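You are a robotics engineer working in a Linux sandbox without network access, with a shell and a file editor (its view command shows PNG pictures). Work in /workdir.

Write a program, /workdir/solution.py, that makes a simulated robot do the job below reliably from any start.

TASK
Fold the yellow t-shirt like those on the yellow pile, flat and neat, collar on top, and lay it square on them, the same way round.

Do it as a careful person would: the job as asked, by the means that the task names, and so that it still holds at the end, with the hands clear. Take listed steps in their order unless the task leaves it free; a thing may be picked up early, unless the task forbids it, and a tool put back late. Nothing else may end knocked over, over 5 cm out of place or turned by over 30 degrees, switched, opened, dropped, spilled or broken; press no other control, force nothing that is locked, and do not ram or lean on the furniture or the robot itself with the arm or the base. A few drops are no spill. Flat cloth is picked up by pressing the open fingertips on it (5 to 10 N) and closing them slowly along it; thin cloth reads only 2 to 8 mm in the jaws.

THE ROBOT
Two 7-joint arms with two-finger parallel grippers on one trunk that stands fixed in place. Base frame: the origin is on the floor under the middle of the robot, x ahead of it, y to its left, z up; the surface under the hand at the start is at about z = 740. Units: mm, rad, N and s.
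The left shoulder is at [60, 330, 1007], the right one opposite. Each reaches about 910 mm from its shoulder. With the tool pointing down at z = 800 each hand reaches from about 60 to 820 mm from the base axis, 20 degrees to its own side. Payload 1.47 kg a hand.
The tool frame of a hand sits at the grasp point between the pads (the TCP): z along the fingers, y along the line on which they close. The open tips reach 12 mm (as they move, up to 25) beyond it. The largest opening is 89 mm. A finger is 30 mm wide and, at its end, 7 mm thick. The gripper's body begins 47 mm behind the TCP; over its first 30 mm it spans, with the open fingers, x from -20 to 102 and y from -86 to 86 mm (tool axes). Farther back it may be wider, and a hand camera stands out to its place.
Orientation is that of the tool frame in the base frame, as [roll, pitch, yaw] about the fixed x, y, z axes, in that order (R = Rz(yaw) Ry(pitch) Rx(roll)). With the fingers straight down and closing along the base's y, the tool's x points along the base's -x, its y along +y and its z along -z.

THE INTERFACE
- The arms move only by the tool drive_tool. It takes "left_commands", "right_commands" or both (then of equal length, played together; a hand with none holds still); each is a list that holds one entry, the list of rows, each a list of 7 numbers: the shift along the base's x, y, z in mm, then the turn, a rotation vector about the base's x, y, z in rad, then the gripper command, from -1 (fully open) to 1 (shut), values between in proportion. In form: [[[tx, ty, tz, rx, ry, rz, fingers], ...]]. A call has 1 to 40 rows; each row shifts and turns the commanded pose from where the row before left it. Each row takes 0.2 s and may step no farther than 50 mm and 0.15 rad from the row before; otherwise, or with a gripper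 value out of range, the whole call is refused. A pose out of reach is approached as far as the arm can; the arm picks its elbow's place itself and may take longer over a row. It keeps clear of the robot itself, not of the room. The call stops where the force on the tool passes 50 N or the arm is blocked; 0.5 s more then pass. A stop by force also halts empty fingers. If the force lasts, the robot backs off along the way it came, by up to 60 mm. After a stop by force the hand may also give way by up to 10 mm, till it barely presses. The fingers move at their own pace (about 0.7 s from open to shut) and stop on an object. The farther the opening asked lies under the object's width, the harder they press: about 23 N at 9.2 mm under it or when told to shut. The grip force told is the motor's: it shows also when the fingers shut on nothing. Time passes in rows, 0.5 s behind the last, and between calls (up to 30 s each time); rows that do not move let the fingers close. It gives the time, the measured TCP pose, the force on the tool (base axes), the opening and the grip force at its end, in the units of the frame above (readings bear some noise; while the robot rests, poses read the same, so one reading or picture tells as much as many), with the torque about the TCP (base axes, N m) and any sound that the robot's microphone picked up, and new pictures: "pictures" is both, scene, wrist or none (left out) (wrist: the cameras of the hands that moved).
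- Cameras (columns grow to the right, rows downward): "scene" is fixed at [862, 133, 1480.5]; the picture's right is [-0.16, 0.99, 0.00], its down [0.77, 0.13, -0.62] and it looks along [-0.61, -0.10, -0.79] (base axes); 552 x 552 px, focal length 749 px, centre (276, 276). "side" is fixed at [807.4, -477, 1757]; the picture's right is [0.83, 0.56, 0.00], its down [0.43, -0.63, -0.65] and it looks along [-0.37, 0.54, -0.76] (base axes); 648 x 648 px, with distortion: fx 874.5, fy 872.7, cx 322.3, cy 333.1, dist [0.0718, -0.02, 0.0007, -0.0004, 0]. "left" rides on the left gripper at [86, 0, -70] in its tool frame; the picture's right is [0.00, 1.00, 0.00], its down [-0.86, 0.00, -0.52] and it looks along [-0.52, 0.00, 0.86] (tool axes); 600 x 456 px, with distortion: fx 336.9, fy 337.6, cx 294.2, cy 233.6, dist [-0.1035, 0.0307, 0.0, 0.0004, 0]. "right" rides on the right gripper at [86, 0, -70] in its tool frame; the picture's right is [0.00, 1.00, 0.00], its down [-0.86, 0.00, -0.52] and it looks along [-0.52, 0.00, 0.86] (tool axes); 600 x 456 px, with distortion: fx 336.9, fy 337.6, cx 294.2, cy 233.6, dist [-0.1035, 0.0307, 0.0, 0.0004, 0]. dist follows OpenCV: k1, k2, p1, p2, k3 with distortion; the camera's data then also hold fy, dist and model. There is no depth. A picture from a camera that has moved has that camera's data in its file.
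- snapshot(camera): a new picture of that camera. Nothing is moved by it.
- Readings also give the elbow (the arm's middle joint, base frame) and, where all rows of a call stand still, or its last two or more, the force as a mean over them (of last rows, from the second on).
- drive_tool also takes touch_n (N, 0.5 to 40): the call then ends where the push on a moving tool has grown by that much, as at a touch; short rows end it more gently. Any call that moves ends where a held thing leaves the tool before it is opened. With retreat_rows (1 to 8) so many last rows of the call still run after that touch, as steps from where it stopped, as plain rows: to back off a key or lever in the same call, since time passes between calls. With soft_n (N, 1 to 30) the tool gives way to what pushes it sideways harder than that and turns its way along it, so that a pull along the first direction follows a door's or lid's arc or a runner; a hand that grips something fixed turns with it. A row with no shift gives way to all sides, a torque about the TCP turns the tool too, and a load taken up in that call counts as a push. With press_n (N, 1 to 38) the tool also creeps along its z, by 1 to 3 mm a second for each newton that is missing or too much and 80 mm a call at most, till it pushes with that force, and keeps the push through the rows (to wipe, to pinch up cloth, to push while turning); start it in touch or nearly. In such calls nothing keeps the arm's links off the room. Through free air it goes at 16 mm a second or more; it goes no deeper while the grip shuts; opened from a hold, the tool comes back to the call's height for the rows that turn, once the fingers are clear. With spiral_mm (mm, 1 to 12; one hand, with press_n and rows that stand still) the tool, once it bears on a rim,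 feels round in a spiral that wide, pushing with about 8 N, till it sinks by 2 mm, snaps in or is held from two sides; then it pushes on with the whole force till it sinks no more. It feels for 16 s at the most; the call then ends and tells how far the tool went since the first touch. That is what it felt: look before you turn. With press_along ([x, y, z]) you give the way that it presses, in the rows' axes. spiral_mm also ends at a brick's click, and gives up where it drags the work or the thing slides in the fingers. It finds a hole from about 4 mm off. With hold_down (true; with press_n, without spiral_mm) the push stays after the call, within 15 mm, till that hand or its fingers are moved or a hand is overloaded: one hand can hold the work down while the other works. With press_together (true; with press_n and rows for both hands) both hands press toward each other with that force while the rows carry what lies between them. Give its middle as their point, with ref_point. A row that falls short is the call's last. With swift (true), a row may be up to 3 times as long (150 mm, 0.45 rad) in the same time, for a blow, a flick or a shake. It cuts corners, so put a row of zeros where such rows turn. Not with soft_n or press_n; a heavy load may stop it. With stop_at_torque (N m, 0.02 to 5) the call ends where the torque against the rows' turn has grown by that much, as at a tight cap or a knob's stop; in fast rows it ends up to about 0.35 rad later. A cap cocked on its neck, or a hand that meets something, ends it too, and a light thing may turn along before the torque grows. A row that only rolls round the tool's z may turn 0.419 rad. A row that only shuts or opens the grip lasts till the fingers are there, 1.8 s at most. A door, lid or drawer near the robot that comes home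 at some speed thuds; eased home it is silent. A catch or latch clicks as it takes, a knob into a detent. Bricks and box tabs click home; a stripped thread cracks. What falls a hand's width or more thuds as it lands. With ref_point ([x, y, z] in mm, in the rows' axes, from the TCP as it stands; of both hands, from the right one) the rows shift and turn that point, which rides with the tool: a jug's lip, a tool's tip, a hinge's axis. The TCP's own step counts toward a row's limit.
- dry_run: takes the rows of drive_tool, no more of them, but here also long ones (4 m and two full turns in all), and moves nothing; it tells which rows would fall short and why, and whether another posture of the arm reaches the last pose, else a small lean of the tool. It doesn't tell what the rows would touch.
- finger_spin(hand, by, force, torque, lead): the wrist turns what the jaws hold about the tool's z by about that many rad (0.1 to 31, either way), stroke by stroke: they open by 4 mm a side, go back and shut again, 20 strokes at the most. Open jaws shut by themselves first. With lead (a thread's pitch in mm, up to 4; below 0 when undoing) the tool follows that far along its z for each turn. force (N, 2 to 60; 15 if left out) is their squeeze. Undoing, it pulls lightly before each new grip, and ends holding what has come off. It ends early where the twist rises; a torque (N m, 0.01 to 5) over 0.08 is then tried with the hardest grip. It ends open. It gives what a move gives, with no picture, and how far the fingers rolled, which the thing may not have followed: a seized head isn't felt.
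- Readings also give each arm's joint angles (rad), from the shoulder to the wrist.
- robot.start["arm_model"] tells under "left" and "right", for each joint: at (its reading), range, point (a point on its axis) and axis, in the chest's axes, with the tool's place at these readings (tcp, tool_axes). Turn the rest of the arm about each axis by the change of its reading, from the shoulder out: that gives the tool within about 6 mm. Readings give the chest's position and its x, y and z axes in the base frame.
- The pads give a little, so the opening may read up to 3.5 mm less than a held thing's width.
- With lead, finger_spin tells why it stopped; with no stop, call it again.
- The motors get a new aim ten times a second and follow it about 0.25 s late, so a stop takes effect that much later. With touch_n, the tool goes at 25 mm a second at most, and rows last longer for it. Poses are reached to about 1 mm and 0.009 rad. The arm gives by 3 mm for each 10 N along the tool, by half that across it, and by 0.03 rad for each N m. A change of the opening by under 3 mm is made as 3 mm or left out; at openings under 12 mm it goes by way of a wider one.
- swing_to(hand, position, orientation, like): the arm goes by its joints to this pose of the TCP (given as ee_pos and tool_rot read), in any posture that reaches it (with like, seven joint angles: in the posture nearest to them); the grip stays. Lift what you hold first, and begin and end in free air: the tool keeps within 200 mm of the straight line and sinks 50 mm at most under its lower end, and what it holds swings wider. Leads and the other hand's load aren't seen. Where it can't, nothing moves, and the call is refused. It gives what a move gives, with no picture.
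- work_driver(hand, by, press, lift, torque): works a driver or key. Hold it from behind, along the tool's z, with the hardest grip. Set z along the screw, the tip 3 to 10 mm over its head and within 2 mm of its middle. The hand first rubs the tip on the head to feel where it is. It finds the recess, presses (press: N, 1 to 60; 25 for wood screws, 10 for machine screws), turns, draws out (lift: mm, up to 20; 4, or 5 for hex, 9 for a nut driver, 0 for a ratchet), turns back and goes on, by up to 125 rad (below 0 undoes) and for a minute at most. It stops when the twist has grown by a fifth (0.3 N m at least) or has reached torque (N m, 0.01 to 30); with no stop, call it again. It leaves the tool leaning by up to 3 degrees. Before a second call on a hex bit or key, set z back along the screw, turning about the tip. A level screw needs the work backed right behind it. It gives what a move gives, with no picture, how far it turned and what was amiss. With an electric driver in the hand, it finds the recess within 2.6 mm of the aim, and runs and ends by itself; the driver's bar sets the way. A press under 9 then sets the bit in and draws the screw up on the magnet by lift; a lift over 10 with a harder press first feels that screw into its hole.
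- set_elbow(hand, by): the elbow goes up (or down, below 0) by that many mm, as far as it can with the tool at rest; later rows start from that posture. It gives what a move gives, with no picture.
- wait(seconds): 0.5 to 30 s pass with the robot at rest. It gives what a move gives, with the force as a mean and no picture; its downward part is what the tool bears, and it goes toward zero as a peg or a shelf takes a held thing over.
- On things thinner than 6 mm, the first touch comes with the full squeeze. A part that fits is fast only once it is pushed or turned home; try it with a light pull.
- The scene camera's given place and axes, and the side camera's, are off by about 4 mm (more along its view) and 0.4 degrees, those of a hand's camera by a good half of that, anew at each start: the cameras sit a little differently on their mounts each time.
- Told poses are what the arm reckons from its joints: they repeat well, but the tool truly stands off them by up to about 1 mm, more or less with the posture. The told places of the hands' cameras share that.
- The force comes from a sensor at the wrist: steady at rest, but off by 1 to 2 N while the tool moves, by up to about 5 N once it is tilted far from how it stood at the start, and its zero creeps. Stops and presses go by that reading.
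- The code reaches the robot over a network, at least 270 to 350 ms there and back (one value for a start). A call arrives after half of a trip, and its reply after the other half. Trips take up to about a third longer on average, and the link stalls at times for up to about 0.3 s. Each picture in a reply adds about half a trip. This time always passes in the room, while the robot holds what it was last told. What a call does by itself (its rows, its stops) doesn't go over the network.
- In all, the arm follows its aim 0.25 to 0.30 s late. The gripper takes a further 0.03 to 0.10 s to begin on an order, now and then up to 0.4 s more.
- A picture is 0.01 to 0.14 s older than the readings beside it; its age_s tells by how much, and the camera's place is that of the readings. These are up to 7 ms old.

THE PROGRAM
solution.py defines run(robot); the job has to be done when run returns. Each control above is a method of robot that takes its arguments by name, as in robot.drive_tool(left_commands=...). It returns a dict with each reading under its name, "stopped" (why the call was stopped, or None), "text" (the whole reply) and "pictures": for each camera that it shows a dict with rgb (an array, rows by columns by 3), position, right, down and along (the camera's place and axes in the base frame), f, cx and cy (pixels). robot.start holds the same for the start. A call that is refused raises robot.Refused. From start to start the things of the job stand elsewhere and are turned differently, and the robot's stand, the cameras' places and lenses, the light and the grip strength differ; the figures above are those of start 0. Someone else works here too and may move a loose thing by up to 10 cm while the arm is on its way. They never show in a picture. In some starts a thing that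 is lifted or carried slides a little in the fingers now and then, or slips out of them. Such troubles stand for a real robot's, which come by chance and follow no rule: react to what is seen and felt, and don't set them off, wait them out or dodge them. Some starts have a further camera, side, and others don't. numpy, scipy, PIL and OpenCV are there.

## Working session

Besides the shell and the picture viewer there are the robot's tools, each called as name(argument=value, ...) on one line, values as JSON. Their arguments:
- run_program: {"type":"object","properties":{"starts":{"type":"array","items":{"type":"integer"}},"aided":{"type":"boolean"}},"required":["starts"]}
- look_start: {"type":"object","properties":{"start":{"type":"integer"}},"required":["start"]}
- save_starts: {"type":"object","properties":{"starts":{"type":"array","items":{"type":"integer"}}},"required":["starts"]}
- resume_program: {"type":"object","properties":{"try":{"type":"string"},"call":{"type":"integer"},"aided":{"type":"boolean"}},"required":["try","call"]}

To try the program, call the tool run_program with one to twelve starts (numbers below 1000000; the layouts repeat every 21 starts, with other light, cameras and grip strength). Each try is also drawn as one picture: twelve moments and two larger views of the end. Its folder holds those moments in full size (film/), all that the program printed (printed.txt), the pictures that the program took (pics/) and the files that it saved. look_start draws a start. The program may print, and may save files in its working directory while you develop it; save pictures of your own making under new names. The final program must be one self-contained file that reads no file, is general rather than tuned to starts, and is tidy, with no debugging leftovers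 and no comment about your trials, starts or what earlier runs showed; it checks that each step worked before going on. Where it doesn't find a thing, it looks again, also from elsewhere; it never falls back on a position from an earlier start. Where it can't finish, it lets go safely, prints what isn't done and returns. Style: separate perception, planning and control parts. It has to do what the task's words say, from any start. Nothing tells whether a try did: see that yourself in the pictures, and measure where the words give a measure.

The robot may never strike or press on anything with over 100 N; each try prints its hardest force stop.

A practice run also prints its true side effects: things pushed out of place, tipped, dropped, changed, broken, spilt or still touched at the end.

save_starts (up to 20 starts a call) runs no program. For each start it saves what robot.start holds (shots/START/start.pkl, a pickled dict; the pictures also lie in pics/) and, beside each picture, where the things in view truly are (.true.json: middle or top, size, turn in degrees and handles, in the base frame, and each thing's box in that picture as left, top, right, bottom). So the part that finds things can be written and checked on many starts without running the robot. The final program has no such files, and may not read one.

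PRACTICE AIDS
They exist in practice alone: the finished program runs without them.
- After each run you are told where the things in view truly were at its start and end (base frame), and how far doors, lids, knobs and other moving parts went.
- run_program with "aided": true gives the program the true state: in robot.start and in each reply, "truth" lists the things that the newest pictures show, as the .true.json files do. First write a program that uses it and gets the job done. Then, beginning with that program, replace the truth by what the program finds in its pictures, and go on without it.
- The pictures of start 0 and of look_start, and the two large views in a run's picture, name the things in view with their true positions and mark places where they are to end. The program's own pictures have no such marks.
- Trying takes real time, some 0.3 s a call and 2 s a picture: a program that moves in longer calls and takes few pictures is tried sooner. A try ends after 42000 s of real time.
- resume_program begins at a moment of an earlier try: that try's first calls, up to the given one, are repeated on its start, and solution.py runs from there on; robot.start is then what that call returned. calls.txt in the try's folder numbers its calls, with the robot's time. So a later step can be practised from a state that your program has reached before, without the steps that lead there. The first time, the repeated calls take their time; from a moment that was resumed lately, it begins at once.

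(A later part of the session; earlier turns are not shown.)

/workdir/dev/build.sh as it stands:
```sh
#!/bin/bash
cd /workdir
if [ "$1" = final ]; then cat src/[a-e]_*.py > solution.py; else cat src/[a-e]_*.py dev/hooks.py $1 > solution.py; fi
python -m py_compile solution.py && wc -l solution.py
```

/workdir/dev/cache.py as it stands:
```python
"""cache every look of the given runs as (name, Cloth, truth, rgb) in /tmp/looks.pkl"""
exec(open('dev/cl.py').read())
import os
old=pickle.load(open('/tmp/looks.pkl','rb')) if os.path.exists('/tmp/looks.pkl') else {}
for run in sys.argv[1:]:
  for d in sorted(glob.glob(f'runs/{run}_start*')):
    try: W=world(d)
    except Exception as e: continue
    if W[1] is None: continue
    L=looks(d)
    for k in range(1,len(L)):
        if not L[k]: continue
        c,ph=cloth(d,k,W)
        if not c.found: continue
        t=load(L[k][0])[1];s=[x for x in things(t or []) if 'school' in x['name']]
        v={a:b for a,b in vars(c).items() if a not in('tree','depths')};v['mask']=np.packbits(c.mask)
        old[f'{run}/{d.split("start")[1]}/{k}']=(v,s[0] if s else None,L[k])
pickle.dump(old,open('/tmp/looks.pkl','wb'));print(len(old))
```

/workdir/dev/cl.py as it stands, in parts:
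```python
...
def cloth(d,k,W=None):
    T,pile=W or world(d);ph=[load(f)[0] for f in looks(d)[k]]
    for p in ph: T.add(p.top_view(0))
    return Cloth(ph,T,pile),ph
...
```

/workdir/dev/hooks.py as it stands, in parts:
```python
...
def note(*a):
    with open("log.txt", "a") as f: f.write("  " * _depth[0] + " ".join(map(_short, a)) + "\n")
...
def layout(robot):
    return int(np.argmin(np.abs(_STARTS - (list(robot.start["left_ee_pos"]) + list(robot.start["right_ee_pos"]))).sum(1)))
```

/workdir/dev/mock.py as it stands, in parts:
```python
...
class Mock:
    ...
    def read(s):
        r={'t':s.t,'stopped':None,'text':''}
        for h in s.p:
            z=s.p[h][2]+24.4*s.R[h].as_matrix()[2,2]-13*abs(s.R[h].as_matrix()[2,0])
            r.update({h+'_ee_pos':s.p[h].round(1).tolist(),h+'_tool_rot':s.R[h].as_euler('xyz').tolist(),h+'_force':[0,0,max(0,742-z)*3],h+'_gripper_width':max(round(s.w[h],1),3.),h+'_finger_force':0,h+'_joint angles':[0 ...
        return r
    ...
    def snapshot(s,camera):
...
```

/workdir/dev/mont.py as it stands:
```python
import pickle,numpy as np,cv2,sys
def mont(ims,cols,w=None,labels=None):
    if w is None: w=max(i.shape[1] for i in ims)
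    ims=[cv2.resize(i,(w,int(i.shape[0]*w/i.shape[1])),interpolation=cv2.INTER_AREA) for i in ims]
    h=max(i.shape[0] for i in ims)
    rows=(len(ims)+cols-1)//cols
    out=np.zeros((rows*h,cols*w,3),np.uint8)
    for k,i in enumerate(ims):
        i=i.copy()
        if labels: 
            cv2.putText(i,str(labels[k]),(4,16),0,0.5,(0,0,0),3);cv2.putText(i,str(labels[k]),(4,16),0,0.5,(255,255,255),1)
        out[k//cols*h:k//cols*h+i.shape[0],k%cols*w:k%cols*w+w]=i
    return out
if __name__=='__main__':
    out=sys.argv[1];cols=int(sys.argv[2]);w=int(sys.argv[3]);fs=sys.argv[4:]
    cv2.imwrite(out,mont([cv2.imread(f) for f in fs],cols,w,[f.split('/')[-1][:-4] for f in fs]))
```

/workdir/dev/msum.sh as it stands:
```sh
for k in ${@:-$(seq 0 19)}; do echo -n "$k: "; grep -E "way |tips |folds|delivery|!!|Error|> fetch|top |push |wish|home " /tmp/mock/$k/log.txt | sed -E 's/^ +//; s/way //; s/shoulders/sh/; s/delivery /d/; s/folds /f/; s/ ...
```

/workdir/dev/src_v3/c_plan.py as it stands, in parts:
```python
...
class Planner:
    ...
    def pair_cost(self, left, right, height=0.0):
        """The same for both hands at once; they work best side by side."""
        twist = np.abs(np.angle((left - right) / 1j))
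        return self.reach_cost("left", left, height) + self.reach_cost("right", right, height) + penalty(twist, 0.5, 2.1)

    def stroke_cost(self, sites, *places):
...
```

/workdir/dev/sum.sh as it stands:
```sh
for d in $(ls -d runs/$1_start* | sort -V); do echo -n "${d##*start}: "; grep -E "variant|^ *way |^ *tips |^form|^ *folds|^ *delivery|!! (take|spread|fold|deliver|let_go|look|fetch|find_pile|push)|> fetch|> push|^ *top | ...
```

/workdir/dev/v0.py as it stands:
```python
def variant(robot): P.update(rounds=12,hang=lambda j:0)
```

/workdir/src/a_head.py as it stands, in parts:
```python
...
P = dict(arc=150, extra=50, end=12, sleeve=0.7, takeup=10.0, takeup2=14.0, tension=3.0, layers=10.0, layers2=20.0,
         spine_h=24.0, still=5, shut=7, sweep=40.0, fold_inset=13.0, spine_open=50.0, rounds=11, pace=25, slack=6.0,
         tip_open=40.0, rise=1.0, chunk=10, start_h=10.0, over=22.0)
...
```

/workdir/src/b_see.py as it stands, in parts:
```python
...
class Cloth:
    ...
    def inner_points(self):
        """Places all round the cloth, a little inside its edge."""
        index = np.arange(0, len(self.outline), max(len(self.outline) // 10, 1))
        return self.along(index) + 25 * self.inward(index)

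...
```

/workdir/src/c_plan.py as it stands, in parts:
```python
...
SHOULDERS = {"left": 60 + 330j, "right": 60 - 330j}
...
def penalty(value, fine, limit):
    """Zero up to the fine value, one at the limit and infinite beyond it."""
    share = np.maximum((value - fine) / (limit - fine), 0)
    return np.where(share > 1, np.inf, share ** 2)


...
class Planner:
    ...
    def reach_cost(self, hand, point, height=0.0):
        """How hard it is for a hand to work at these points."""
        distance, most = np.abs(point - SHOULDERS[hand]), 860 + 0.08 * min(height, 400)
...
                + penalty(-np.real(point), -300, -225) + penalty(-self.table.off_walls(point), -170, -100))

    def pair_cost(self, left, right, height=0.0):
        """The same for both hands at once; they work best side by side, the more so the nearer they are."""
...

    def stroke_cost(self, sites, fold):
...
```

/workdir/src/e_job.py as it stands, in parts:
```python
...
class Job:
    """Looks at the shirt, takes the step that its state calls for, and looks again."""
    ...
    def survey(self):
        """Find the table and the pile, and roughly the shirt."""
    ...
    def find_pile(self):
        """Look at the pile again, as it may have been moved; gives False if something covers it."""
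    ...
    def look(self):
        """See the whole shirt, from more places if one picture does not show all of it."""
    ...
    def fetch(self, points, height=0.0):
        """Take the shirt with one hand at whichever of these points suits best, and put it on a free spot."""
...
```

```bash
cd /workdir && python - <<'E'
s=open('src/c_plan.py').read()
s=s.replace("""        \"\"\"The same for both hands at once; they work best side by side.\"\"\"
        twist = np.abs(np.angle((left - right) / 1j))
        return self.reach_cost("left", left, height) + self.reach_cost("right", right, height) + penalty(twist, 0.5, 1.95)
""","""        \"\"\"The same for both hands at once; they work best side by side, the more so the nearer they are.\"\"\"
        twist = penalty(np.abs(np.angle((left - right) / 1j)), 0.5, 1.95) * (220 / np.clip(np.abs(left - right), 140, 300)) ** 2
        return self.reach_cost("left", left, height) + self.reach_cost("right", right, height) + twist
""")
s=s.replace("""        distance, most = np.abs(point - SHOULDERS[hand]), 860 + 0.08 * min(height, 400)
        return (penalty(distance, 690, most) + (height < 100) * 1.5 * penalty(np.minimum(distance, most), most - 45, most) + penalty(-distance, -390, -280)
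""","""        distance, most = np.abs(point - SHOULDERS[hand]), 860 + 0.08 * min(height, 400)
        return (penalty(distance, 690, most) + (1.5 if height < 100 else 0.1) * penalty(distance, most - 45, most) + penalty(-distance, -390, -280)
""")
open('src/c_plan.py','w').write(s)
E
grep -n "def reach_cost" -A6 src/c_plan.py; bash dev/build.sh dev/v0.py && (python dev/mock.py $(seq 0 9) > /tmp/m1.txt 2>&1 & python dev/mock.py $(seq 10 19) > /tmp/m2.txt 2>&1; wait); cat /tmp/m1.txt /tmp/m2.txt | grep -v Done | cut -c1-200 | tr '\n' ';'; echo; bash dev/msum.sh | grep -v '^$' | sed -E 's/\.;//g; s/home [^;]*;//g; s/wish [0-9]+ //g; s/push (r|l)[a-z]+ [^ ]+/P\1/g'
```

```text
212:    def reach_cost(self, hand, point, height=0.0):
213-        """How hard it is for a hand to work at these points."""
214-        distance, most = np.abs(point - SHOULDERS[hand]), 860 + 0.08 * min(height, 400)
215-        return (penalty(distance, 690, most) + (1.5 if height < 100 else 0.1) * penalty(distance, most - 45, most) + penalty(-distance, -390, -280)
216-                + penalty(-np.real(point), -300, -225) + penalty(-self.table.off_walls(point), -170, -100))
217-
218-    def pair_cost(self, left, right, height=0.0):
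1701 solution.py
0 cpu 20 t 297 0 setbacks;1 cpu 9 t 238 0 setbacks;2 cpu 10 t 234 0 setbacks;3 cpu 14 t 273 0 setbacks;4 cpu 12 t 273 0 setbacks;5 cpu 9 t 276 0 setbacks;6 cpu 9 t 278 0 setbacks;7 cpu 8 t 234 0 setbacks;8 cpu 8 t 231 0 setbacks;9 cpu 9 t 272 0 setbacks;10 cpu 9 t 283 0 setbacks;11 cpu 9 t 278 0 setbacks;12 cpu 11 t 281 0 setbacks;13 cpu 9 t 230 0 setbacks;14 cpu 9 t 284 0 setbacks;15 cpu 9 t 281 0 setbacks;16 cpu 8 t 228 0 setbacks;17 cpu 9 t 303 0 setbacks;18 cpu 18 t 426 0 setbacks;19 cpu 13 t 311 0 setbacks;
0: 9.5 8.0;Pr 729,-226@-61;tips 1.3 425,90@90 189.0;hem 4.3 425,285@68;sh 6.9 380,90@90;f[0.4 0.7];f[0.4];f[1.8];4.3 3.6;Pr 662,-103@-53;d1.2;top;105.4 1.3;Pr 739,-244@-61;
1: tips 0.6 400,75@82 192.9;hem 1.4 400,300@60;sh 2.3 325,75@82;f[0.4 0.0];f[0.0];f[0.8];d1.1;top;
2: tips 0.9 370,180@82 191.3;hem 0.8 415,405@53;sh 2.9 325,150@82;f[0.3 0.1];f[0.1];f[0.9];d1.2;top;
3: tips 2.0 820,105@-98 185.8;hem 2.8 445,195@75;sh 10.9 670,345@-8;f[2.4 0.1];f[0.1];f[3.5];2.1 2.0;Pr 591,-136@-56;d1.7;top;80.8 1.2;Pr 668,-254@-65;
4: 23.2 9.5;Pl 619,-242@-86;tips 1.7 816,120@-90 187.6;hem 2.3 441,195@75;sh 10.1 621,390@7;f[2.5 0.1];f[0.1];f[3.0];d1.1;top;144.5 1.7;Pr 666,-84@-121;
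5: 7.3 4.5;Pr 602,-280@-57;tips 0.7 765,90@-105 184.8;hem 0.6 405,330@60;sh 3.6 345,60@90;f[0.2 0.2];f[0.2];f[1.0];d1.0;top;46.2 1.4;Pr 649,-370@-74;
6: 6.0 5.1;Pr 528,-296@-87;tips 0.8 748,60@-105 187.3;hem 0.6 403,330@60;sh 3.4 343,60@90;f[0.2 0.2];f[0.2];f[1.0];d1.0;top;172.9 1.7;Pr 587,-122@-121;
7: tips 0.6 385,180@75 188.3;hem 0.9 415,405@53;sh 2.7 325,135@82;f[0.3 0.1];f[0.1];f[0.8];d1.2;top;
8: tips 0.7 746,105@-105 189.0;hem 0.7 416,405@53;sh 3.8 341,135@82;f[0.5 0.0];f[0.0];f[1.0];d0.8;top;
9: tips 2.1 785,195@-90 187.3;6.5 6.3;Pr 580,-246@-66;hem 1.1 425,240@68;sh 6.3 380,120@82;f[0.6 0.1];f[0.2];f[1.6];d1.2;top;51.9 1.2;Pr 553,-150@-74;
10: 22.0 4.3;Pr 509,-246@-87;tips 0.7 398,165@75 188.6;hem 1.2 413,405@53;sh 2.7 323,135@82;f[0.4 0.1];f[0.1];f[0.8];d1.1;top;225.3 1.4;Pr 518,-26@-87;
11: 4.1 3.9;Pr 562,-260@-78;tips 0.6 376,120@82 188.3;hem 1.0 406,405@53;sh 2.6 331,120@82;f[0.4 0.1];f[0.1];f[0.9];d1.1;top;97.3 1.2;Pr 532,-121@-69;
12: 22.2 7.8;Pl 636,-218@-77;tips 1.2 781,150@-98 189.3;hem 1.0 436,315@60;sh 6.3 376,150@82;f[0.6 0.3];f[0.2];f[1.6];d1.1;top;365.0 1.4;Pr 594,60@-77;
13: tips 0.6 365,195@75 193.2;hem 0.5 710,165@-128;sh 2.1 320,195@53;f[0.8 0.1];f[0.1];f[1.5];d1.9;top;
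14: 22.2 4.6;Pr 542,-234@-81;tips 0.6 400,180@75 188.7;hem 1.2 415,405@53;sh 2.8 325,135@82;f[0.3 0.1];f[0.1];f[0.8];d1.1;top;174.7 1.7;Pr 582,-54@-115;
15: 22.0 4.3;Pl 408,-213@-47;tips 0.5 365,225@75 189.7;hem 0.5 710,180@-128;sh 2.8 320,270@53;f[1.6 0.2];f[0.2];f[0.8];d1.7;top;216.1 1.4;Pl 578,-73@-56;
16: tips 0.5 361,240@75 188.0;hem 0.5 706,180@-128;sh 3.6 316,180@82;f[0.8 0.0];f[0.1];f[0.7];d0.8;top;
17: 6.3 4.3;Pr 595,-336@-65;tips 0.6 367,120@75 194.1;hem 1.1 712,0@-120;sh 2.4 322,210@53;f[0.9 0.1];f[0.1];f[1.4];d2.1;top;137.6 1.9;Pr 585,-488@-117;
18: tips 1.2 816,-15@-83 190.8;11.0 9.4;Pr 634,-342@-59;hem inf None;tips 1.1 801,60@-90 192.2;hem inf None;> fetch arr(11,);hem inf None;tips 1.1 816,45@-90 189.0;hem 2.2 441,45@90;sh 10.0 666,315@-8;f[1.3 0.1];f[0.1];f[3.5];d2.6;top;304.5 1.5;Pr 660,-584@-119;
19: 22.6 10.8;Pl 611,-244@-79;tips 1.8 822,120@-98 189.1;hem inf None;tips 1.9 822,135@-90 191.7;hem 2.6 447,210@75;sh 9.9 642,360@0;f[1.5 0.1];f[0.1];f[3.5];d1.6;top;390.3 1.8;Pr 668,37@-114;
```

```bash
cd /workdir && cat > dev/v6.py <<'E'
def _hang(job):
    r=job.arms.robot.snapshot(camera="scene") if False else None
def variant(robot):
    k=layout(robot)
    P.update(rounds=12, halt=True, hang=lambda j:0)
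    P["spine_h"]={1:18.0,10:18.0,17:18.0,5:30.0,6:30.0,14:30.0}.get(k,24.0)
    note("variant",P["spine_h"])
    if k in (7,):
        adv=Job.advance
        def first(s):
            if s.plan is None:
                s.survey(); s.find_pile(); s.look(); s.fetch(s.cloth.inner_points()); return False
            return adv(s)
        Job.advance=first
E
bash dev/build.sh dev/v6.py && python dev/mock.py 7 && sed -i 's/|> push|/|^ *push |^ *home |/' dev/sum.sh && cp -r src dev/src_v4
```

```text
1714 solution.py
Done: the shirt lies folded on the pile.
7 cpu 8 t 256 0 setbacks
```

run_program(starts=[1,3,5,6,7,9,10,13,14,17,18,19], aided=true)

```text
start 1: the program ran to its end; ended at 312 s after 128 calls; force stops 0; side effects: none; picture: runs/016_start1/film.png
truly, at the start (base frame, mm): yellow school t-shirt middle [412.0, -12.0, 766.0], its own corners (two of the hem, then the upper outer ends) [[429.0, -20.0, 741.0], [400.0, 40.0, 741.0], [382.0, 78.0, 745.0], [471.0, -91.0, 741.0]], the middle of its top edge [422.0, 103.0, 741.0], 24% lying open; folded yellow t-shirt middle [474.0, -332.0, 771.0], turned -69.0 degrees; folded yellow t-shirt middle [476.0, -339.0, 750.0], turned -71.0 degrees
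truly, at the end (base frame, mm): yellow school t-shirt middle [448.0, -343.0, 793.0], its own corners (two of the hem, then the upper outer ends) [[495.0, -265.0, 786.0], [553.0, -420.0, 777.0], [515.0, -328.0, 785.0], [478.0, -255.0, 793.0]], the middle of its top edge [568.0, -300.0, 783.0], 32% lying open; folded yellow t-shirt middle [474.0, -332.0, 771.0], turned -69.0 degrees
Done: the shirt lies folded on the pile.

start 3: the program ran to its end; ended at 673 s after 242 calls; force stops 0; side effects: none; picture: runs/016_start3/film.png
truly, at the start (base frame, mm): yellow school t-shirt middle [612.0, 36.0, 766.0], its own corners (two of the hem, then the upper outer ends) [[626.0, 23.0, 741.0], [617.0, 89.0, 741.0], [611.0, 131.0, 745.0], [644.0, -57.0, 741.0]], the middle of its top edge [657.0, 142.0, 741.0], 24% lying open; folded yellow t-shirt middle [668.0, -254.0, 771.0], turned -64.0 degrees; folded yellow t-shirt middle [670.0, -265.0, 750.0], turned -67.0 degrees
truly, at the end (base frame, mm): yellow school t-shirt middle [609.0, 209.0, 747.0], its own corners (two of the hem, then the upper outer ends) [[708.0, 3.0, 761.0], [533.0, -28.0, 742.0], [447.0, 251.0, 741.0], [655.0, 334.0, 754.0]], the middle of its top edge [612.0, 410.0, 742.0], 65% lying open; folded yellow t-shirt middle [668.0, -254.0, 771.0], turned -64.0 degrees; folded yellow t-shirt middle [670.0, -265.0, 750.0], turned -67.0 degrees
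Not done: the shirt does not lie folded on the pile.

start 5: the program ran to its end; ended at 656 s after 248 calls; force stops 0; side effects: none; picture: runs/016_start5/film.png
truly, at the start (base frame, mm): yellow school t-shirt middle [529.0, 17.0, 766.0], its own corners (two of the hem, then the upper outer ends) [[547.0, 13.0, 741.0], [505.0, 65.0, 741.0], [478.0, 97.0, 745.0], [605.0, -46.0, 741.0]], the middle of its top edge [511.0, 131.0, 741.0], 24% lying open; folded yellow t-shirt middle [649.0, -370.0, 771.0], turned -73.0 degrees; folded yellow t-shirt middle [651.0, -374.0, 750.0], turned -75.0 degrees
truly, at the end (base frame, mm): yellow school t-shirt middle [578.0, 220.0, 745.0], its own corners (two of the hem, then the upper outer ends) [[845.0, 225.0, 745.0], [699.0, -9.0, 742.0], [433.0, 116.0, 741.0], [585.0, 414.0, 741.0]], the middle of its top edge [404.0, 314.0, 742.0], 90% lying open
Setback: the cloth slipped out of the fingers
Not done: the shirt does not lie folded on the pile.

start 6: the program ran to its end; ended at 668 s after 242 calls; force stops 0; side effects: none; picture: runs/016_start6/film.png
truly, at the start (base frame, mm): yellow school t-shirt middle [506.0, 222.0, 766.0], its own corners (two of the hem, then the upper outer ends) [[525.0, 222.0, 741.0], [472.0, 263.0, 741.0], [438.0, 288.0, 745.0], [595.0, 179.0, 741.0]], the middle of its top edge [462.0, 328.0, 741.0], 24% lying open; folded yellow t-shirt middle [587.0, -122.0, 771.0], turned -121.0 degrees; folded yellow t-shirt middle [579.0, -124.0, 750.0], turned -124.0 degrees
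truly, at the end (base frame, mm): yellow school t-shirt middle [576.0, 219.0, 745.0], its own corners (two of the hem, then the upper outer ends) [[846.0, 238.0, 742.0], [699.0, -14.0, 748.0], [408.0, 107.0, 741.0], [582.0, 403.0, 741.0]], the middle of its top edge [406.0, 318.0, 742.0], 93% lying open
Setback: the cloth slipped out of the fingers
Setback: a move was stopped: stopped in row 17 (right hand): the held thing left the tool; the commanded pose is now the measured one
Not done: the shirt does not lie folded on the pile.

start 7: the program ran to its end; ended at 593 s after 231 calls; force stops 0; side effects: none; picture: runs/016_start7/film.png
truly, at the start (base frame, mm): yellow school t-shirt middle [425.0, 92.0, 766.0], its own corners (two of the hem, then the upper outer ends) [[441.0, 81.0, 741.0], [422.0, 145.0, 741.0], [409.0, 185.0, 745.0], [471.0, 4.0, 741.0]], the middle of its top edge [453.0, 203.0, 741.0], 24% lying open; folded yellow t-shirt middle [571.0, -250.0, 771.0], turned -73.0 degrees; folded yellow t-shirt middle [573.0, -254.0, 750.0], turned -75.0 degrees
truly, at the end (base frame, mm): yellow school t-shirt middle [552.0, -256.0, 794.0], its own corners (two of the hem, then the upper outer ends) [[584.0, -145.0, 782.0], [653.0, -355.0, 750.0], [632.0, -286.0, 789.0], [588.0, -201.0, 787.0]], the middle of its top edge [668.0, -208.0, 783.0], 34% lying open; folded yellow t-shirt middle [571.0, -250.0, 771.0], turned -73.0 degrees; folded yellow t-shirt middle [573.0, -254.0, 750.0], turned -75.0 degrees
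Done: the shirt lies folded on the pile.

start 9: the program ran to its end; ended at 687 s after 249 calls; force stops 0; side effects: none; picture: runs/016_start9/film.png
truly, at the start (base frame, mm): yellow school t-shirt middle [514.0, 199.0, 766.0], its own corners (two of the hem, then the upper outer ends) [[533.0, 195.0, 741.0], [491.0, 247.0, 741.0], [465.0, 280.0, 745.0], [590.0, 135.0, 741.0]], the middle of its top edge [498.0, 313.0, 741.0], 24% lying open; folded yellow t-shirt middle [553.0, -150.0, 771.0], turned -75.0 degrees; folded yellow t-shirt middle [555.0, -153.0, 750.0], turned -77.0 degrees
truly, at the end (base frame, mm): yellow school t-shirt middle [573.0, 174.0, 746.0], its own corners (two of the hem, then the upper outer ends) [[401.0, 380.0, 742.0], [696.0, 402.0, 751.0], [759.0, 140.0, 748.0], [411.0, 70.0, 741.0]], the middle of its top edge [603.0, -7.0, 742.0], 89% lying open; folded yellow t-shirt middle [553.0, -150.0, 771.0], turned -75.0 degrees; folded yellow t-shirt middle [555.0, -153.0, 750.0], turned -77.0 degrees
Setback: the left hand fell short of its goal
Setback: the left hand fell short of its goal
Not done: the shirt does not lie folded on the pile.

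start 10: the program ran to its end; ended at 728 s after 278 calls; force stops 0; side effects: school pile was pushed out of place; picture: runs/016_start10/film.png
truly, at the start (base frame, mm): yellow school t-shirt middle [499.0, 291.0, 766.0], its own corners (two of the hem, then the upper outer ends) [[514.0, 279.0, 741.0], [497.0, 344.0, 741.0], [485.0, 385.0, 745.0], [543.0, 202.0, 741.0]], the middle of its top edge [529.0, 401.0, 741.0], 24% lying open; folded yellow t-shirt middle [518.0, -25.0, 771.0], turned -88.0 degrees; folded yellow t-shirt middle [518.0, -33.0, 750.0], turned -91.0 degrees
truly, at the end (base frame, mm): yellow school t-shirt middle [526.0, 112.0, 744.0], its own corners (two of the hem, then the upper outer ends) [[770.0, 246.0, 744.0], [735.0, -59.0, 750.0], [412.0, -47.0, 747.0], [453.0, 277.0, 741.0]], the middle of its top edge [333.0, 134.0, 742.0], 95% lying open; folded yellow t-shirt middle [519.0, -177.0, 771.0], turned -86.0 degrees
Setback: a move was stopped: stopped in row 21 (right hand): the held thing left the tool; the commanded pose is now the measured one
Not done: the shirt does not lie folded on the pile.
Not done: the pile does not stand where it stood.

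start 13: the program ran to its end; ended at 568 s after 219 calls; force stops 0; side effects: none; picture: runs/016_start13/film.png
truly, at the start (base frame, mm): yellow school t-shirt middle [393.0, 39.0, 766.0], its own corners (two of the hem, then the upper outer ends) [[410.0, 33.0, 741.0], [375.0, 90.0, 741.0], [353.0, 125.0, 745.0], [460.0, -33.0, 741.0]], the middle of its top edge [390.0, 154.0, 741.0], 24% lying open; folded yellow t-shirt middle [519.0, -392.0, 771.0], turned -64.0 degrees; folded yellow t-shirt middle [521.0, -403.0, 750.0], turned -66.0 degrees
truly, at the end (base frame, mm): yellow school t-shirt middle [386.0, 33.0, 754.0], its own corners (two of the hem, then the upper outer ends) [[278.0, 103.0, 752.0], [289.0, 24.0, 747.0], [342.0, -9.0, 749.0], [399.0, 26.0, 766.0]], the middle of its top edge [290.0, 61.0, 742.0], 26% lying open
Not done: the shirt does not lie folded on the pile.

start 14: the program ran to its end; ended at 676 s after 256 calls; force stops 0; side effects: school pile was pushed out of place; picture: runs/016_start14/film.png
truly, at the start (base frame, mm): yellow school t-shirt middle [454.0, 303.0, 766.0], its own corners (two of the hem, then the upper outer ends) [[473.0, 299.0, 741.0], [431.0, 351.0, 741.0], [405.0, 384.0, 745.0], [530.0, 239.0, 741.0]], the middle of its top edge [438.0, 417.0, 741.0], 24% lying open; folded yellow t-shirt middle [582.0, -54.0, 771.0], turned -115.0 degrees; folded yellow t-shirt middle [576.0, -56.0, 750.0], turned -117.0 degrees
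truly, at the end (base frame, mm): yellow school t-shirt middle [491.0, 52.0, 748.0], its own corners (two of the hem, then the upper outer ends) [[689.0, 151.0, 750.0], [724.0, 55.0, 742.0], [498.0, -99.0, 768.0], [404.0, 105.0, 759.0]], the middle of its top edge [304.0, 17.0, 742.0], 59% lying open
Not done: the shirt does not lie folded on the pile.
Not done: the pile does not stand where it stood.

start 17: the program ran to its end; ended at 564 s after 253 calls; force stops 0; side effects: none; picture: runs/016_start17/film.png
truly, at the start (base frame, mm): yellow school t-shirt middle [389.0, -152.0, 766.0], its own corners (two of the hem, then the upper outer ends) [[406.0, -160.0, 741.0], [374.0, -101.0, 741.0], [354.0, -64.0, 745.0], [452.0, -228.0, 741.0]], the middle of its top edge [393.0, -38.0, 741.0], 24% lying open; folded yellow t-shirt middle [585.0, -488.0, 771.0], turned -118.0 degrees; folded yellow t-shirt middle [578.0, -490.0, 750.0], turned -121.0 degrees
truly, at the end (base frame, mm): yellow school t-shirt middle [553.0, -490.0, 795.0], its own corners (two of the hem, then the upper outer ends) [[638.0, -475.0, 792.0], [605.0, -577.0, 785.0], [574.0, -542.0, 793.0], [608.0, -450.0, 802.0]], the middle of its top edge [648.0, -556.0, 783.0], 29% lying open; folded yellow t-shirt middle [576.0, -490.0, 771.0], turned -120.0 degrees; folded yellow t-shirt middle [579.0, -489.0, 750.0], turned -121.0 degrees
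Done: the shirt lies folded on the pile.

start 18: the program ran to its end; ended at 739 s after 311 calls; force stops 0; side effects: none; picture: runs/016_start18/film.png
truly, at the start (base frame, mm): yellow school t-shirt middle [619.0, -165.0, 766.0], its own corners (two of the hem, then the upper outer ends) [[635.0, -176.0, 741.0], [614.0, -112.0, 741.0], [600.0, -72.0, 745.0], [668.0, -251.0, 741.0]], the middle of its top edge [642.0, -53.0, 741.0], 24% lying open; folded yellow t-shirt middle [660.0, -584.0, 771.0], turned -120.0 degrees; folded yellow t-shirt middle [653.0, -586.0, 750.0], turned -122.0 degrees
truly, at the end (base frame, mm): yellow school t-shirt middle [606.0, 172.0, 748.0], its own corners (two of the hem, then the upper outer ends) [[619.0, 358.0, 775.0], [482.0, 345.0, 762.0], [506.0, 16.0, 758.0], [673.0, 121.0, 741.0]], the middle of its top edge [673.0, -11.0, 742.0], 62% lying open
Setback: a pinch took no cloth
Not done: the shirt does not lie folded on the pile.

start 19: the program ran to its end; ended at 766 s after 289 calls; force stops 0; side effects: school pile was pushed out of place; picture: runs/016_start19/film.png
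truly, at the start (base frame, mm): yellow school t-shirt middle [660.0, 253.0, 766.0], its own corners (two of the hem, then the upper outer ends) [[674.0, 240.0, 741.0], [666.0, 307.0, 741.0], [660.0, 348.0, 745.0], [692.0, 160.0, 741.0]], the middle of its top edge [705.0, 359.0, 741.0], 24% lying open; folded yellow t-shirt middle [668.0, 37.0, 771.0], turned -114.0 degrees; folded yellow t-shirt middle [662.0, 35.0, 750.0], turned -116.0 degrees
truly, at the end (base frame, mm): yellow school t-shirt middle [660.0, 113.0, 744.0], its own corners (two of the hem, then the upper outer ends) [[920.0, 207.0, 744.0], [831.0, -84.0, 752.0], [537.0, -37.0, 741.0], [615.0, 301.0, 741.0]], the middle of its top edge [472.0, 169.0, 742.0], 93% lying open
Setback: the left hand fell short of its goal
Not done: the shirt does not lie folded on the pile.
Not done: the pile does not stand where it stood.
```

```bash
cd /workdir && sed -i 's/^ \*way |/^ *chosen |/' dev/sum.sh; cat dev/sum.sh | cut -c1-300; bash dev/sum.sh 016 900; cat dev/sheet.py
```

```text
for d in $(ls -d runs/$1_start* | sort -V); do echo -n "${d##*start}: "; grep -E "variant|^ *way |^ *tips |^form|^ *folds|^ *delivery|!! (take|spread|fold|deliver|let_go|look|fetch|find_pile|push)|> fetch|^ *push |^ *home |^ *top |Error" $d/log.txt | grep -v "snap" | sed -E 's/^ +//; s/way //; s/sho
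1: variant 18.0;|;tips 1.1 @90 143.5;|;hem 1.5 @-173;|;sh 3.1 @82;| @83 427.9 {};f[0.3 0.0];| @82 431.5 {1: 98};f[0.0];| @81 433.6 {1: 102, -1: 82};f[1.0];| @89 215.8 {1: 111, -1: 83};d0.9;top (3,-3) 0.8 [3876.0 1896.0 488.0 28.0];
 t=311.0/2576
3: variant 24.0;|;tips 3.6 @-8 142.4;|;hem 3.0 @82;|;sh 9.6 @0;|;hem 3.8 @75;| @77 438.4 {};f[inf 3.0];sh 10.3 @0;|;hem 3.8 @75;| @77 433.8 {};f[inf inf];sh 11.5 @7;|;hem 4.0 @60;| @58 430.8 {};f[inf 0.8];sh 12.3 @7;|;hem 3.9 @60;| @60 434.1 {};f[inf 0.8];sh 13.9 @7;| @9 431.5 {};f[3.3 0.1];
 t=672.9/4513
5: variant 30.0;|;push R @-72 @-55;|;tips 1.5 @-105 140.4;|;hem 1.9 @-173;|;sh 4.4 @82;|;hem 0.9 @60;| @59 434.8 {};f[inf 0.2];sh 4.1 @82;| @84 437.1 {};f[0.4 0.1];|;sh 6.4 @105;!! spread ('the cloth slipped out of the fingers');|;tips 1.3 @-98 149.0;|;sh 5.2 @82;|;sh 6.1 @82;|;hem 0.7 @60;home @-51 @-72;push R @-51 @-72;home @-74 @-72;
 t=655.5/4183
6: variant 30.0;|;push R @-120 @-86;|;tips 1.2 @-98 135.1;|;!! spread ('the cloth slipped out of the fingers');|;tips 0.6 @-98 197.2;|;> fetch arr(11,);|;tips 0.9 @90 173.1;|;sh 6.2 @90;!! spread (' row 17 (R hand): the held thing L the tool;|;tips 0.7 @-112 166.1;|;sh 6.4 @90;|;hem 0.9 @60;|;sh 4.9 @82;|;hem 1.0 @60;home @-86 @-120;push R @-86 @-120;home @-118 @-120;
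 t=667.5/4535
7: variant 24.0;> fetch arr(10,);|;tips 0.9 @75 176.6;|;tips 0.6 @75 178.2;|;sh 3.3 @82;|;hem 0.6 @53;| @51 434.4 {};f[inf 0.3];sh 4.2 @45;|;hem 0.7 @53;| @50 438.5 {};f[inf 0.4];sh 3.7 @105;| @106 436.8 {};f[0.0 0.2];| @107 438.9 {-1: 87};f[0.0];| @106 438.4 {-1: 94, 1: 89};f[2.0];| @103 222.1 {-1: 109, 1: 93};d0.6;top (-1,10) 3.8 [3588.0 1628.0 584.0 164.0];
 t=592.6/4312
9: variant 24.0;|;sh 10.6 @7;!! spread ('the L hand fell short of its goal');|;tips 2.6 @-105 143.3;|;tips 2.2 @-98 161.7;|;tips 1.8 @-90 255.2;|;> fetch arr(11,);|;tips 1.5 @-98 212.6;|;sh 19.8 @-173;!! spread ('the L hand fell short of its goal');|;tips 1.6 @-105 198.9;|;hem 0.9 @60;|;tips 2.2 @-105 157.6;|;tips 2.5 @-105 151.0;|;sh 17.4 @-173;
 t=686.9/5199
10: variant 18.0;|;push R @-88 @-79;|;tips 0.9 @7 148.9;|;hem 1.0 @53;|;sh 6.9 @-173;| @-172 431.3 {};f[0.5 1.1];|;tips 0.7 @-135 119.0;|;sh 7.5 @165;!! spread (' row 21 (R hand): the held thing L the tool;|;tips 0.7 @-112 169.8;|;tips 0.6 @75 185.0;|;sh 3.0 @82;|;hem 0.5 @53;|;sh 3.3 @82;home @-81 @-88;push R @-81 @-88;home @-86 @-88;home @-86 @-88;home @-86 @-88;home @-86 @-88;
 t=727.8/4450
13: variant 24.0;|;tips 1.1 @68 146.1;|;hem 0.4 @-128;|;sh 4.4 @165;|;hem 2.3 @-120;| @-122 435.5 {};sh 2.1 @53;|;hem 0.6 @-128;| @-127 420.6 {};sh 2.4 @120;|;tips 0.9 @68 152.0;| @-116 439.8 {};sh 2.2 @75;| @77 436.3 {};f[0.5 0.0];| @79 437.9 {1: 82};f[0.0];| @77 436.9 {1: 81, -1: 94};f[1.0];
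 t=567.8/3969
14: variant 30.0;|;push R @-114 @-80;|;sh 4.9 @82;|;sh 6.0 @165;|;hem 2.0 @-173;| @-172 423.6 {};f[0.7 0.3];| @-170 426.6 {1: 87};f[0.3];| @-171 431.4 {1: 88, -1: 91};f[0.8];| @-172 209.9 {1: 102, -1: 88};dinf;> fetch arr(11,);|;tips 0.8 @82 168.0;|;sh 3.8 @60;| @59 428.1 {};f[1.3 0.1];|;sh 5.1 @105;home @-80 @-114;push R @-80 @-88;home @-86 @-114;push L @-86 @-88;home @-87 @-114;push R @-87 @-80;home @-78 @-114;home @-78 @-114;
 t=675.8/4001
17: variant 18.0;|;push R @-118 @-58;|;tips 1.2 @82 135.1;|;hem 1.7 @-173;|;sh 3.9 @53;|;hem 0.6 @-120;| @-125 437.0 {};sh 2.4 @82;| @83 432.7 {};f[0.3 0.0];| @85 435.5 {1: 87};f[0.0];| @83 436.9 {1: 99, -1: 83};f[0.9];| @86 221.3 {1: 99, -1: 87};d1.3;top (21,4) -2.5 [2984.0 1068.0 372.0 48.0];home @-63 @-118;push R @-63 @-118;home @-118 @-118;
 t=563.3/4016
18: variant 24.0;|;tips 2.2 @-8 143.5;|;push R @-120 @-51;|;hem 5.1 @82;|;sh 9.9 @-8;| @-5 430.9 {};f[1.1 0.3];!! take ('a pinch took no cloth');!! fold ('a pinch took no cloth');| @-5 436.8 {};f[0.9 0.3];|;sh inf;tips 2.9 @-90 128.6;|;tips 1.9 @-90 158.5;|;sh inf;hem 3.8 @180;|;sh 11.5 @82;| @82 438.9 {};f[3.7 0.4];|;tips 2.5 @0 103.5;home @-54 @-120;push R @-54 @-120;home @-120 @-120;
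 t=738.3/4329
19: variant 24.0;|;push L @-114 @-88;|;tips 1.7 @-90 183.1;|;sh 14.1 @-173;!! spread ('the L hand fell short of its goal');|;tips 1.8 @-90 182.1;|;tips 1.8 @-90 183.0;|;sh 23.3 @-173;|;hem 4.0 @-173;| @-172 428.3 {};f[0.1 3.0];|;tips 3.0 @-90 152.6;|;hem 2.4 @82;|;sh 10.3 @0;|;hem 4.1 @75;home @-87 @-114;push R @-87 @-88;home @-87 @-114;push L @-87 @-88;home @-87 @-114;push L @-87 @-88;home @-91 @-114;home @-90 @-114;
 t=765.8/5110
"""sheet.py RUN cols width sel : top views of chosen pictures (sel: 'look' = last picture of every look, or index list into those)"""
import sys,pickle,glob,re,os
sys.path.insert(0,'dev')
from lib import ortho,TZ
from mont import mont
import numpy as np,cv2
run,cols,w,sel=sys.argv[1],int(sys.argv[2]),int(sys.argv[3]),[int(x) for x in sys.argv[4].split(',')]
H=int(sys.argv[5]) if len(sys.argv)>5 else 300
only=sys.argv[6].split(',') if len(sys.argv)>6 else None
ims=[];lab=[]
for d in sorted(glob.glob(f'runs/{run}_start*'),key=lambda s:int(s.split('start')[1])):
    if only and d.split('start')[1] not in only: continue
    groups=[];ind=None;var=''
    for l in open(d+'/log.txt'):
        i=len(l)-len(l.lstrip())
        if l.startswith('variant'): var=l[8:].strip()
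        if ind is not None and i<=ind: ind=None
        if re.match(r'\s*> (look|inspect|lies_on_pile)\b',l) and ind is None: groups.append([]);ind=i
        elif ind is not None and 'snap' in l: groups[-1].append(l.split()[2])
    for k in sel:
        if not -len(groups)<=k<len(groups) or not groups[k]: continue
        im=None;c=None
        for n in groups[k]:
            p,t,l=pickle.load(open(f'{d}/{n}.pkl','rb'))
            s=[x for x in (t['things'] if isinstance(t,dict) else t or []) if 'school' in x['name']]
            if c is None:
                if s: c=s[0]['centre']
                else:
                    o=ortho(p,TZ+4,150,1100,-750,800,4.).astype(float);m=(o[...,0]>1.5*o[...,2])&(o[...,1]>.72*o[...,0]);n_,lb,st,ce=cv2.connectedComponentsWithStats(m.astype(np.uint8));j=1+np.argmax(st[1:,4]);c=[1100-4*ce[j,1],800-4*ce[j,0]]
            o=ortho(p,TZ+4,c[0]-H,c[0]+H,c[1]-H,c[1]+H,2*H/w)[...,::-1].copy()
            im=o if im is None else np.where((im.max(-1,keepdims=True)<70),o,im)
        if s:
            for j,q in enumerate(s[0]['own_corners']+[s[0]['neck']]):
                u=(int((c[1]+H-q[1])*w/2/H),int((c[0]+H-q[0])*w/2/H));cv2.circle(im,u,2,(0,0,255),-1);cv2.putText(im,'0123n'[j],u,0,.45,(0,0,0),1)
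        ims.append(im);lab.append(f"s{d.split('start')[1]} L{k} {var} {s[0].get('lies_open','') if s else ''}")
cv2.imwrite('view/a.png',mont(ims,cols,w,lab))
```

```bash
cd /workdir && python dev/cache.py 016 2>&1 | tail -2; python dev/sheet.py 016 6 300 0,1,2,3,4,5,6,7,8,9,10,11 300 1,5,6
```

```text
330
```

View /workdir/view/a.png

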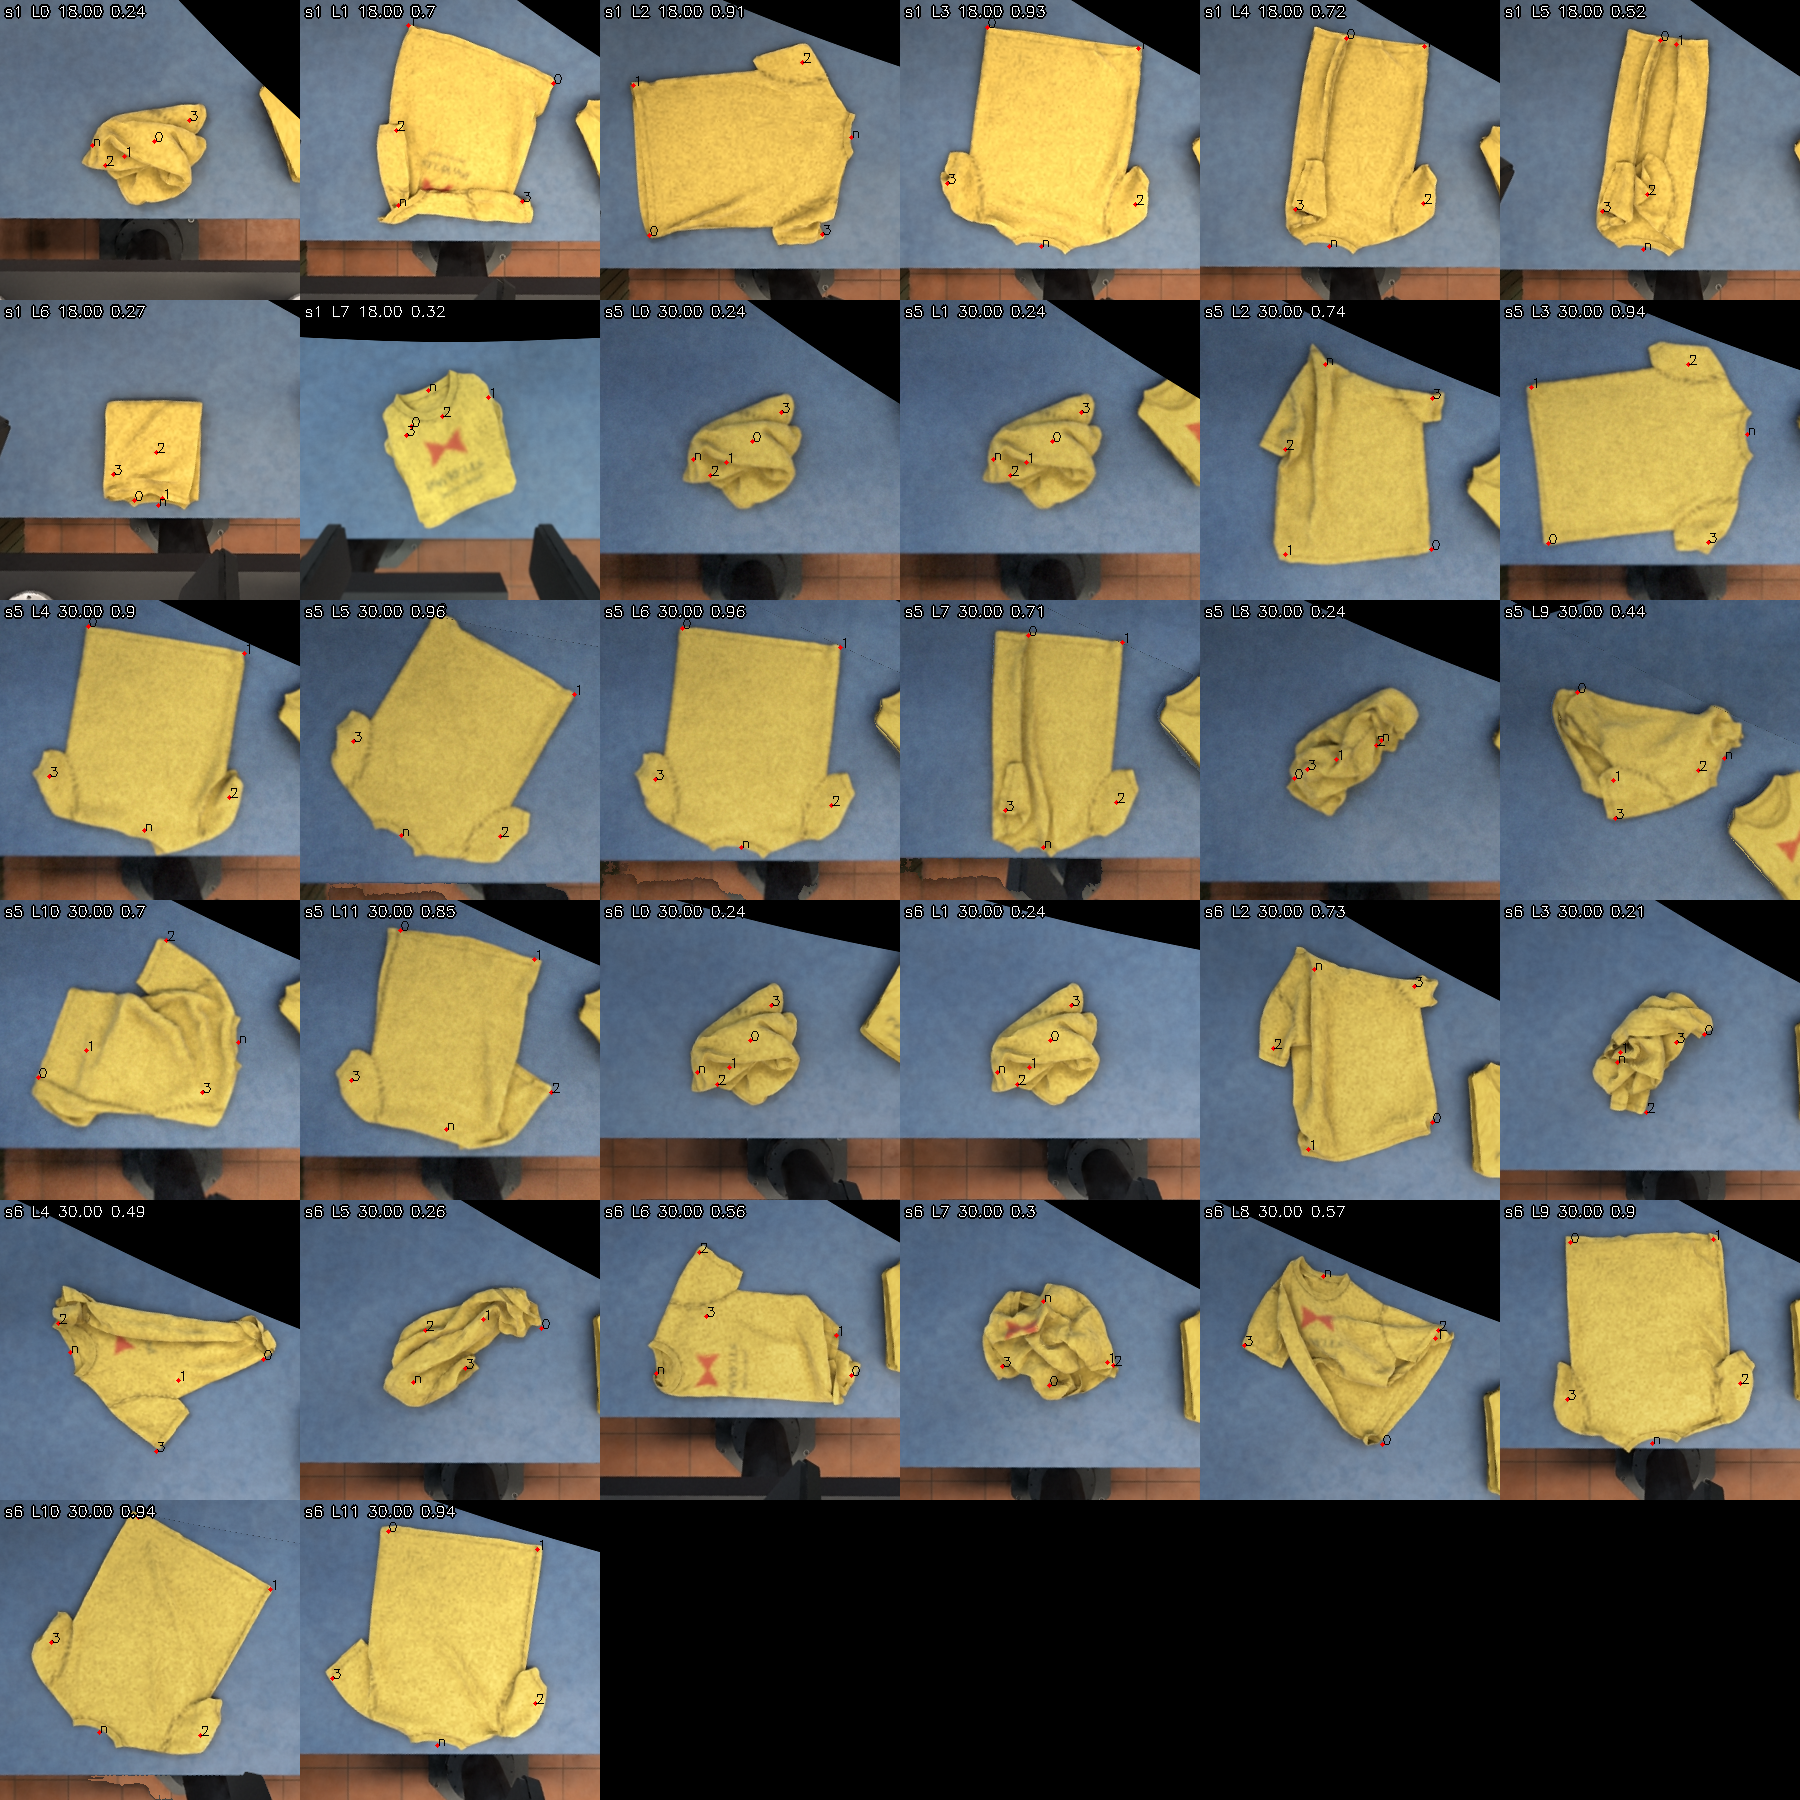

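```bash
cd /workdir && python dev/sheet.py 016 6 300 1,2,3,4,5,6,7,8,9,10,11,12 300 3,7,13
```

```text
(no output)
```

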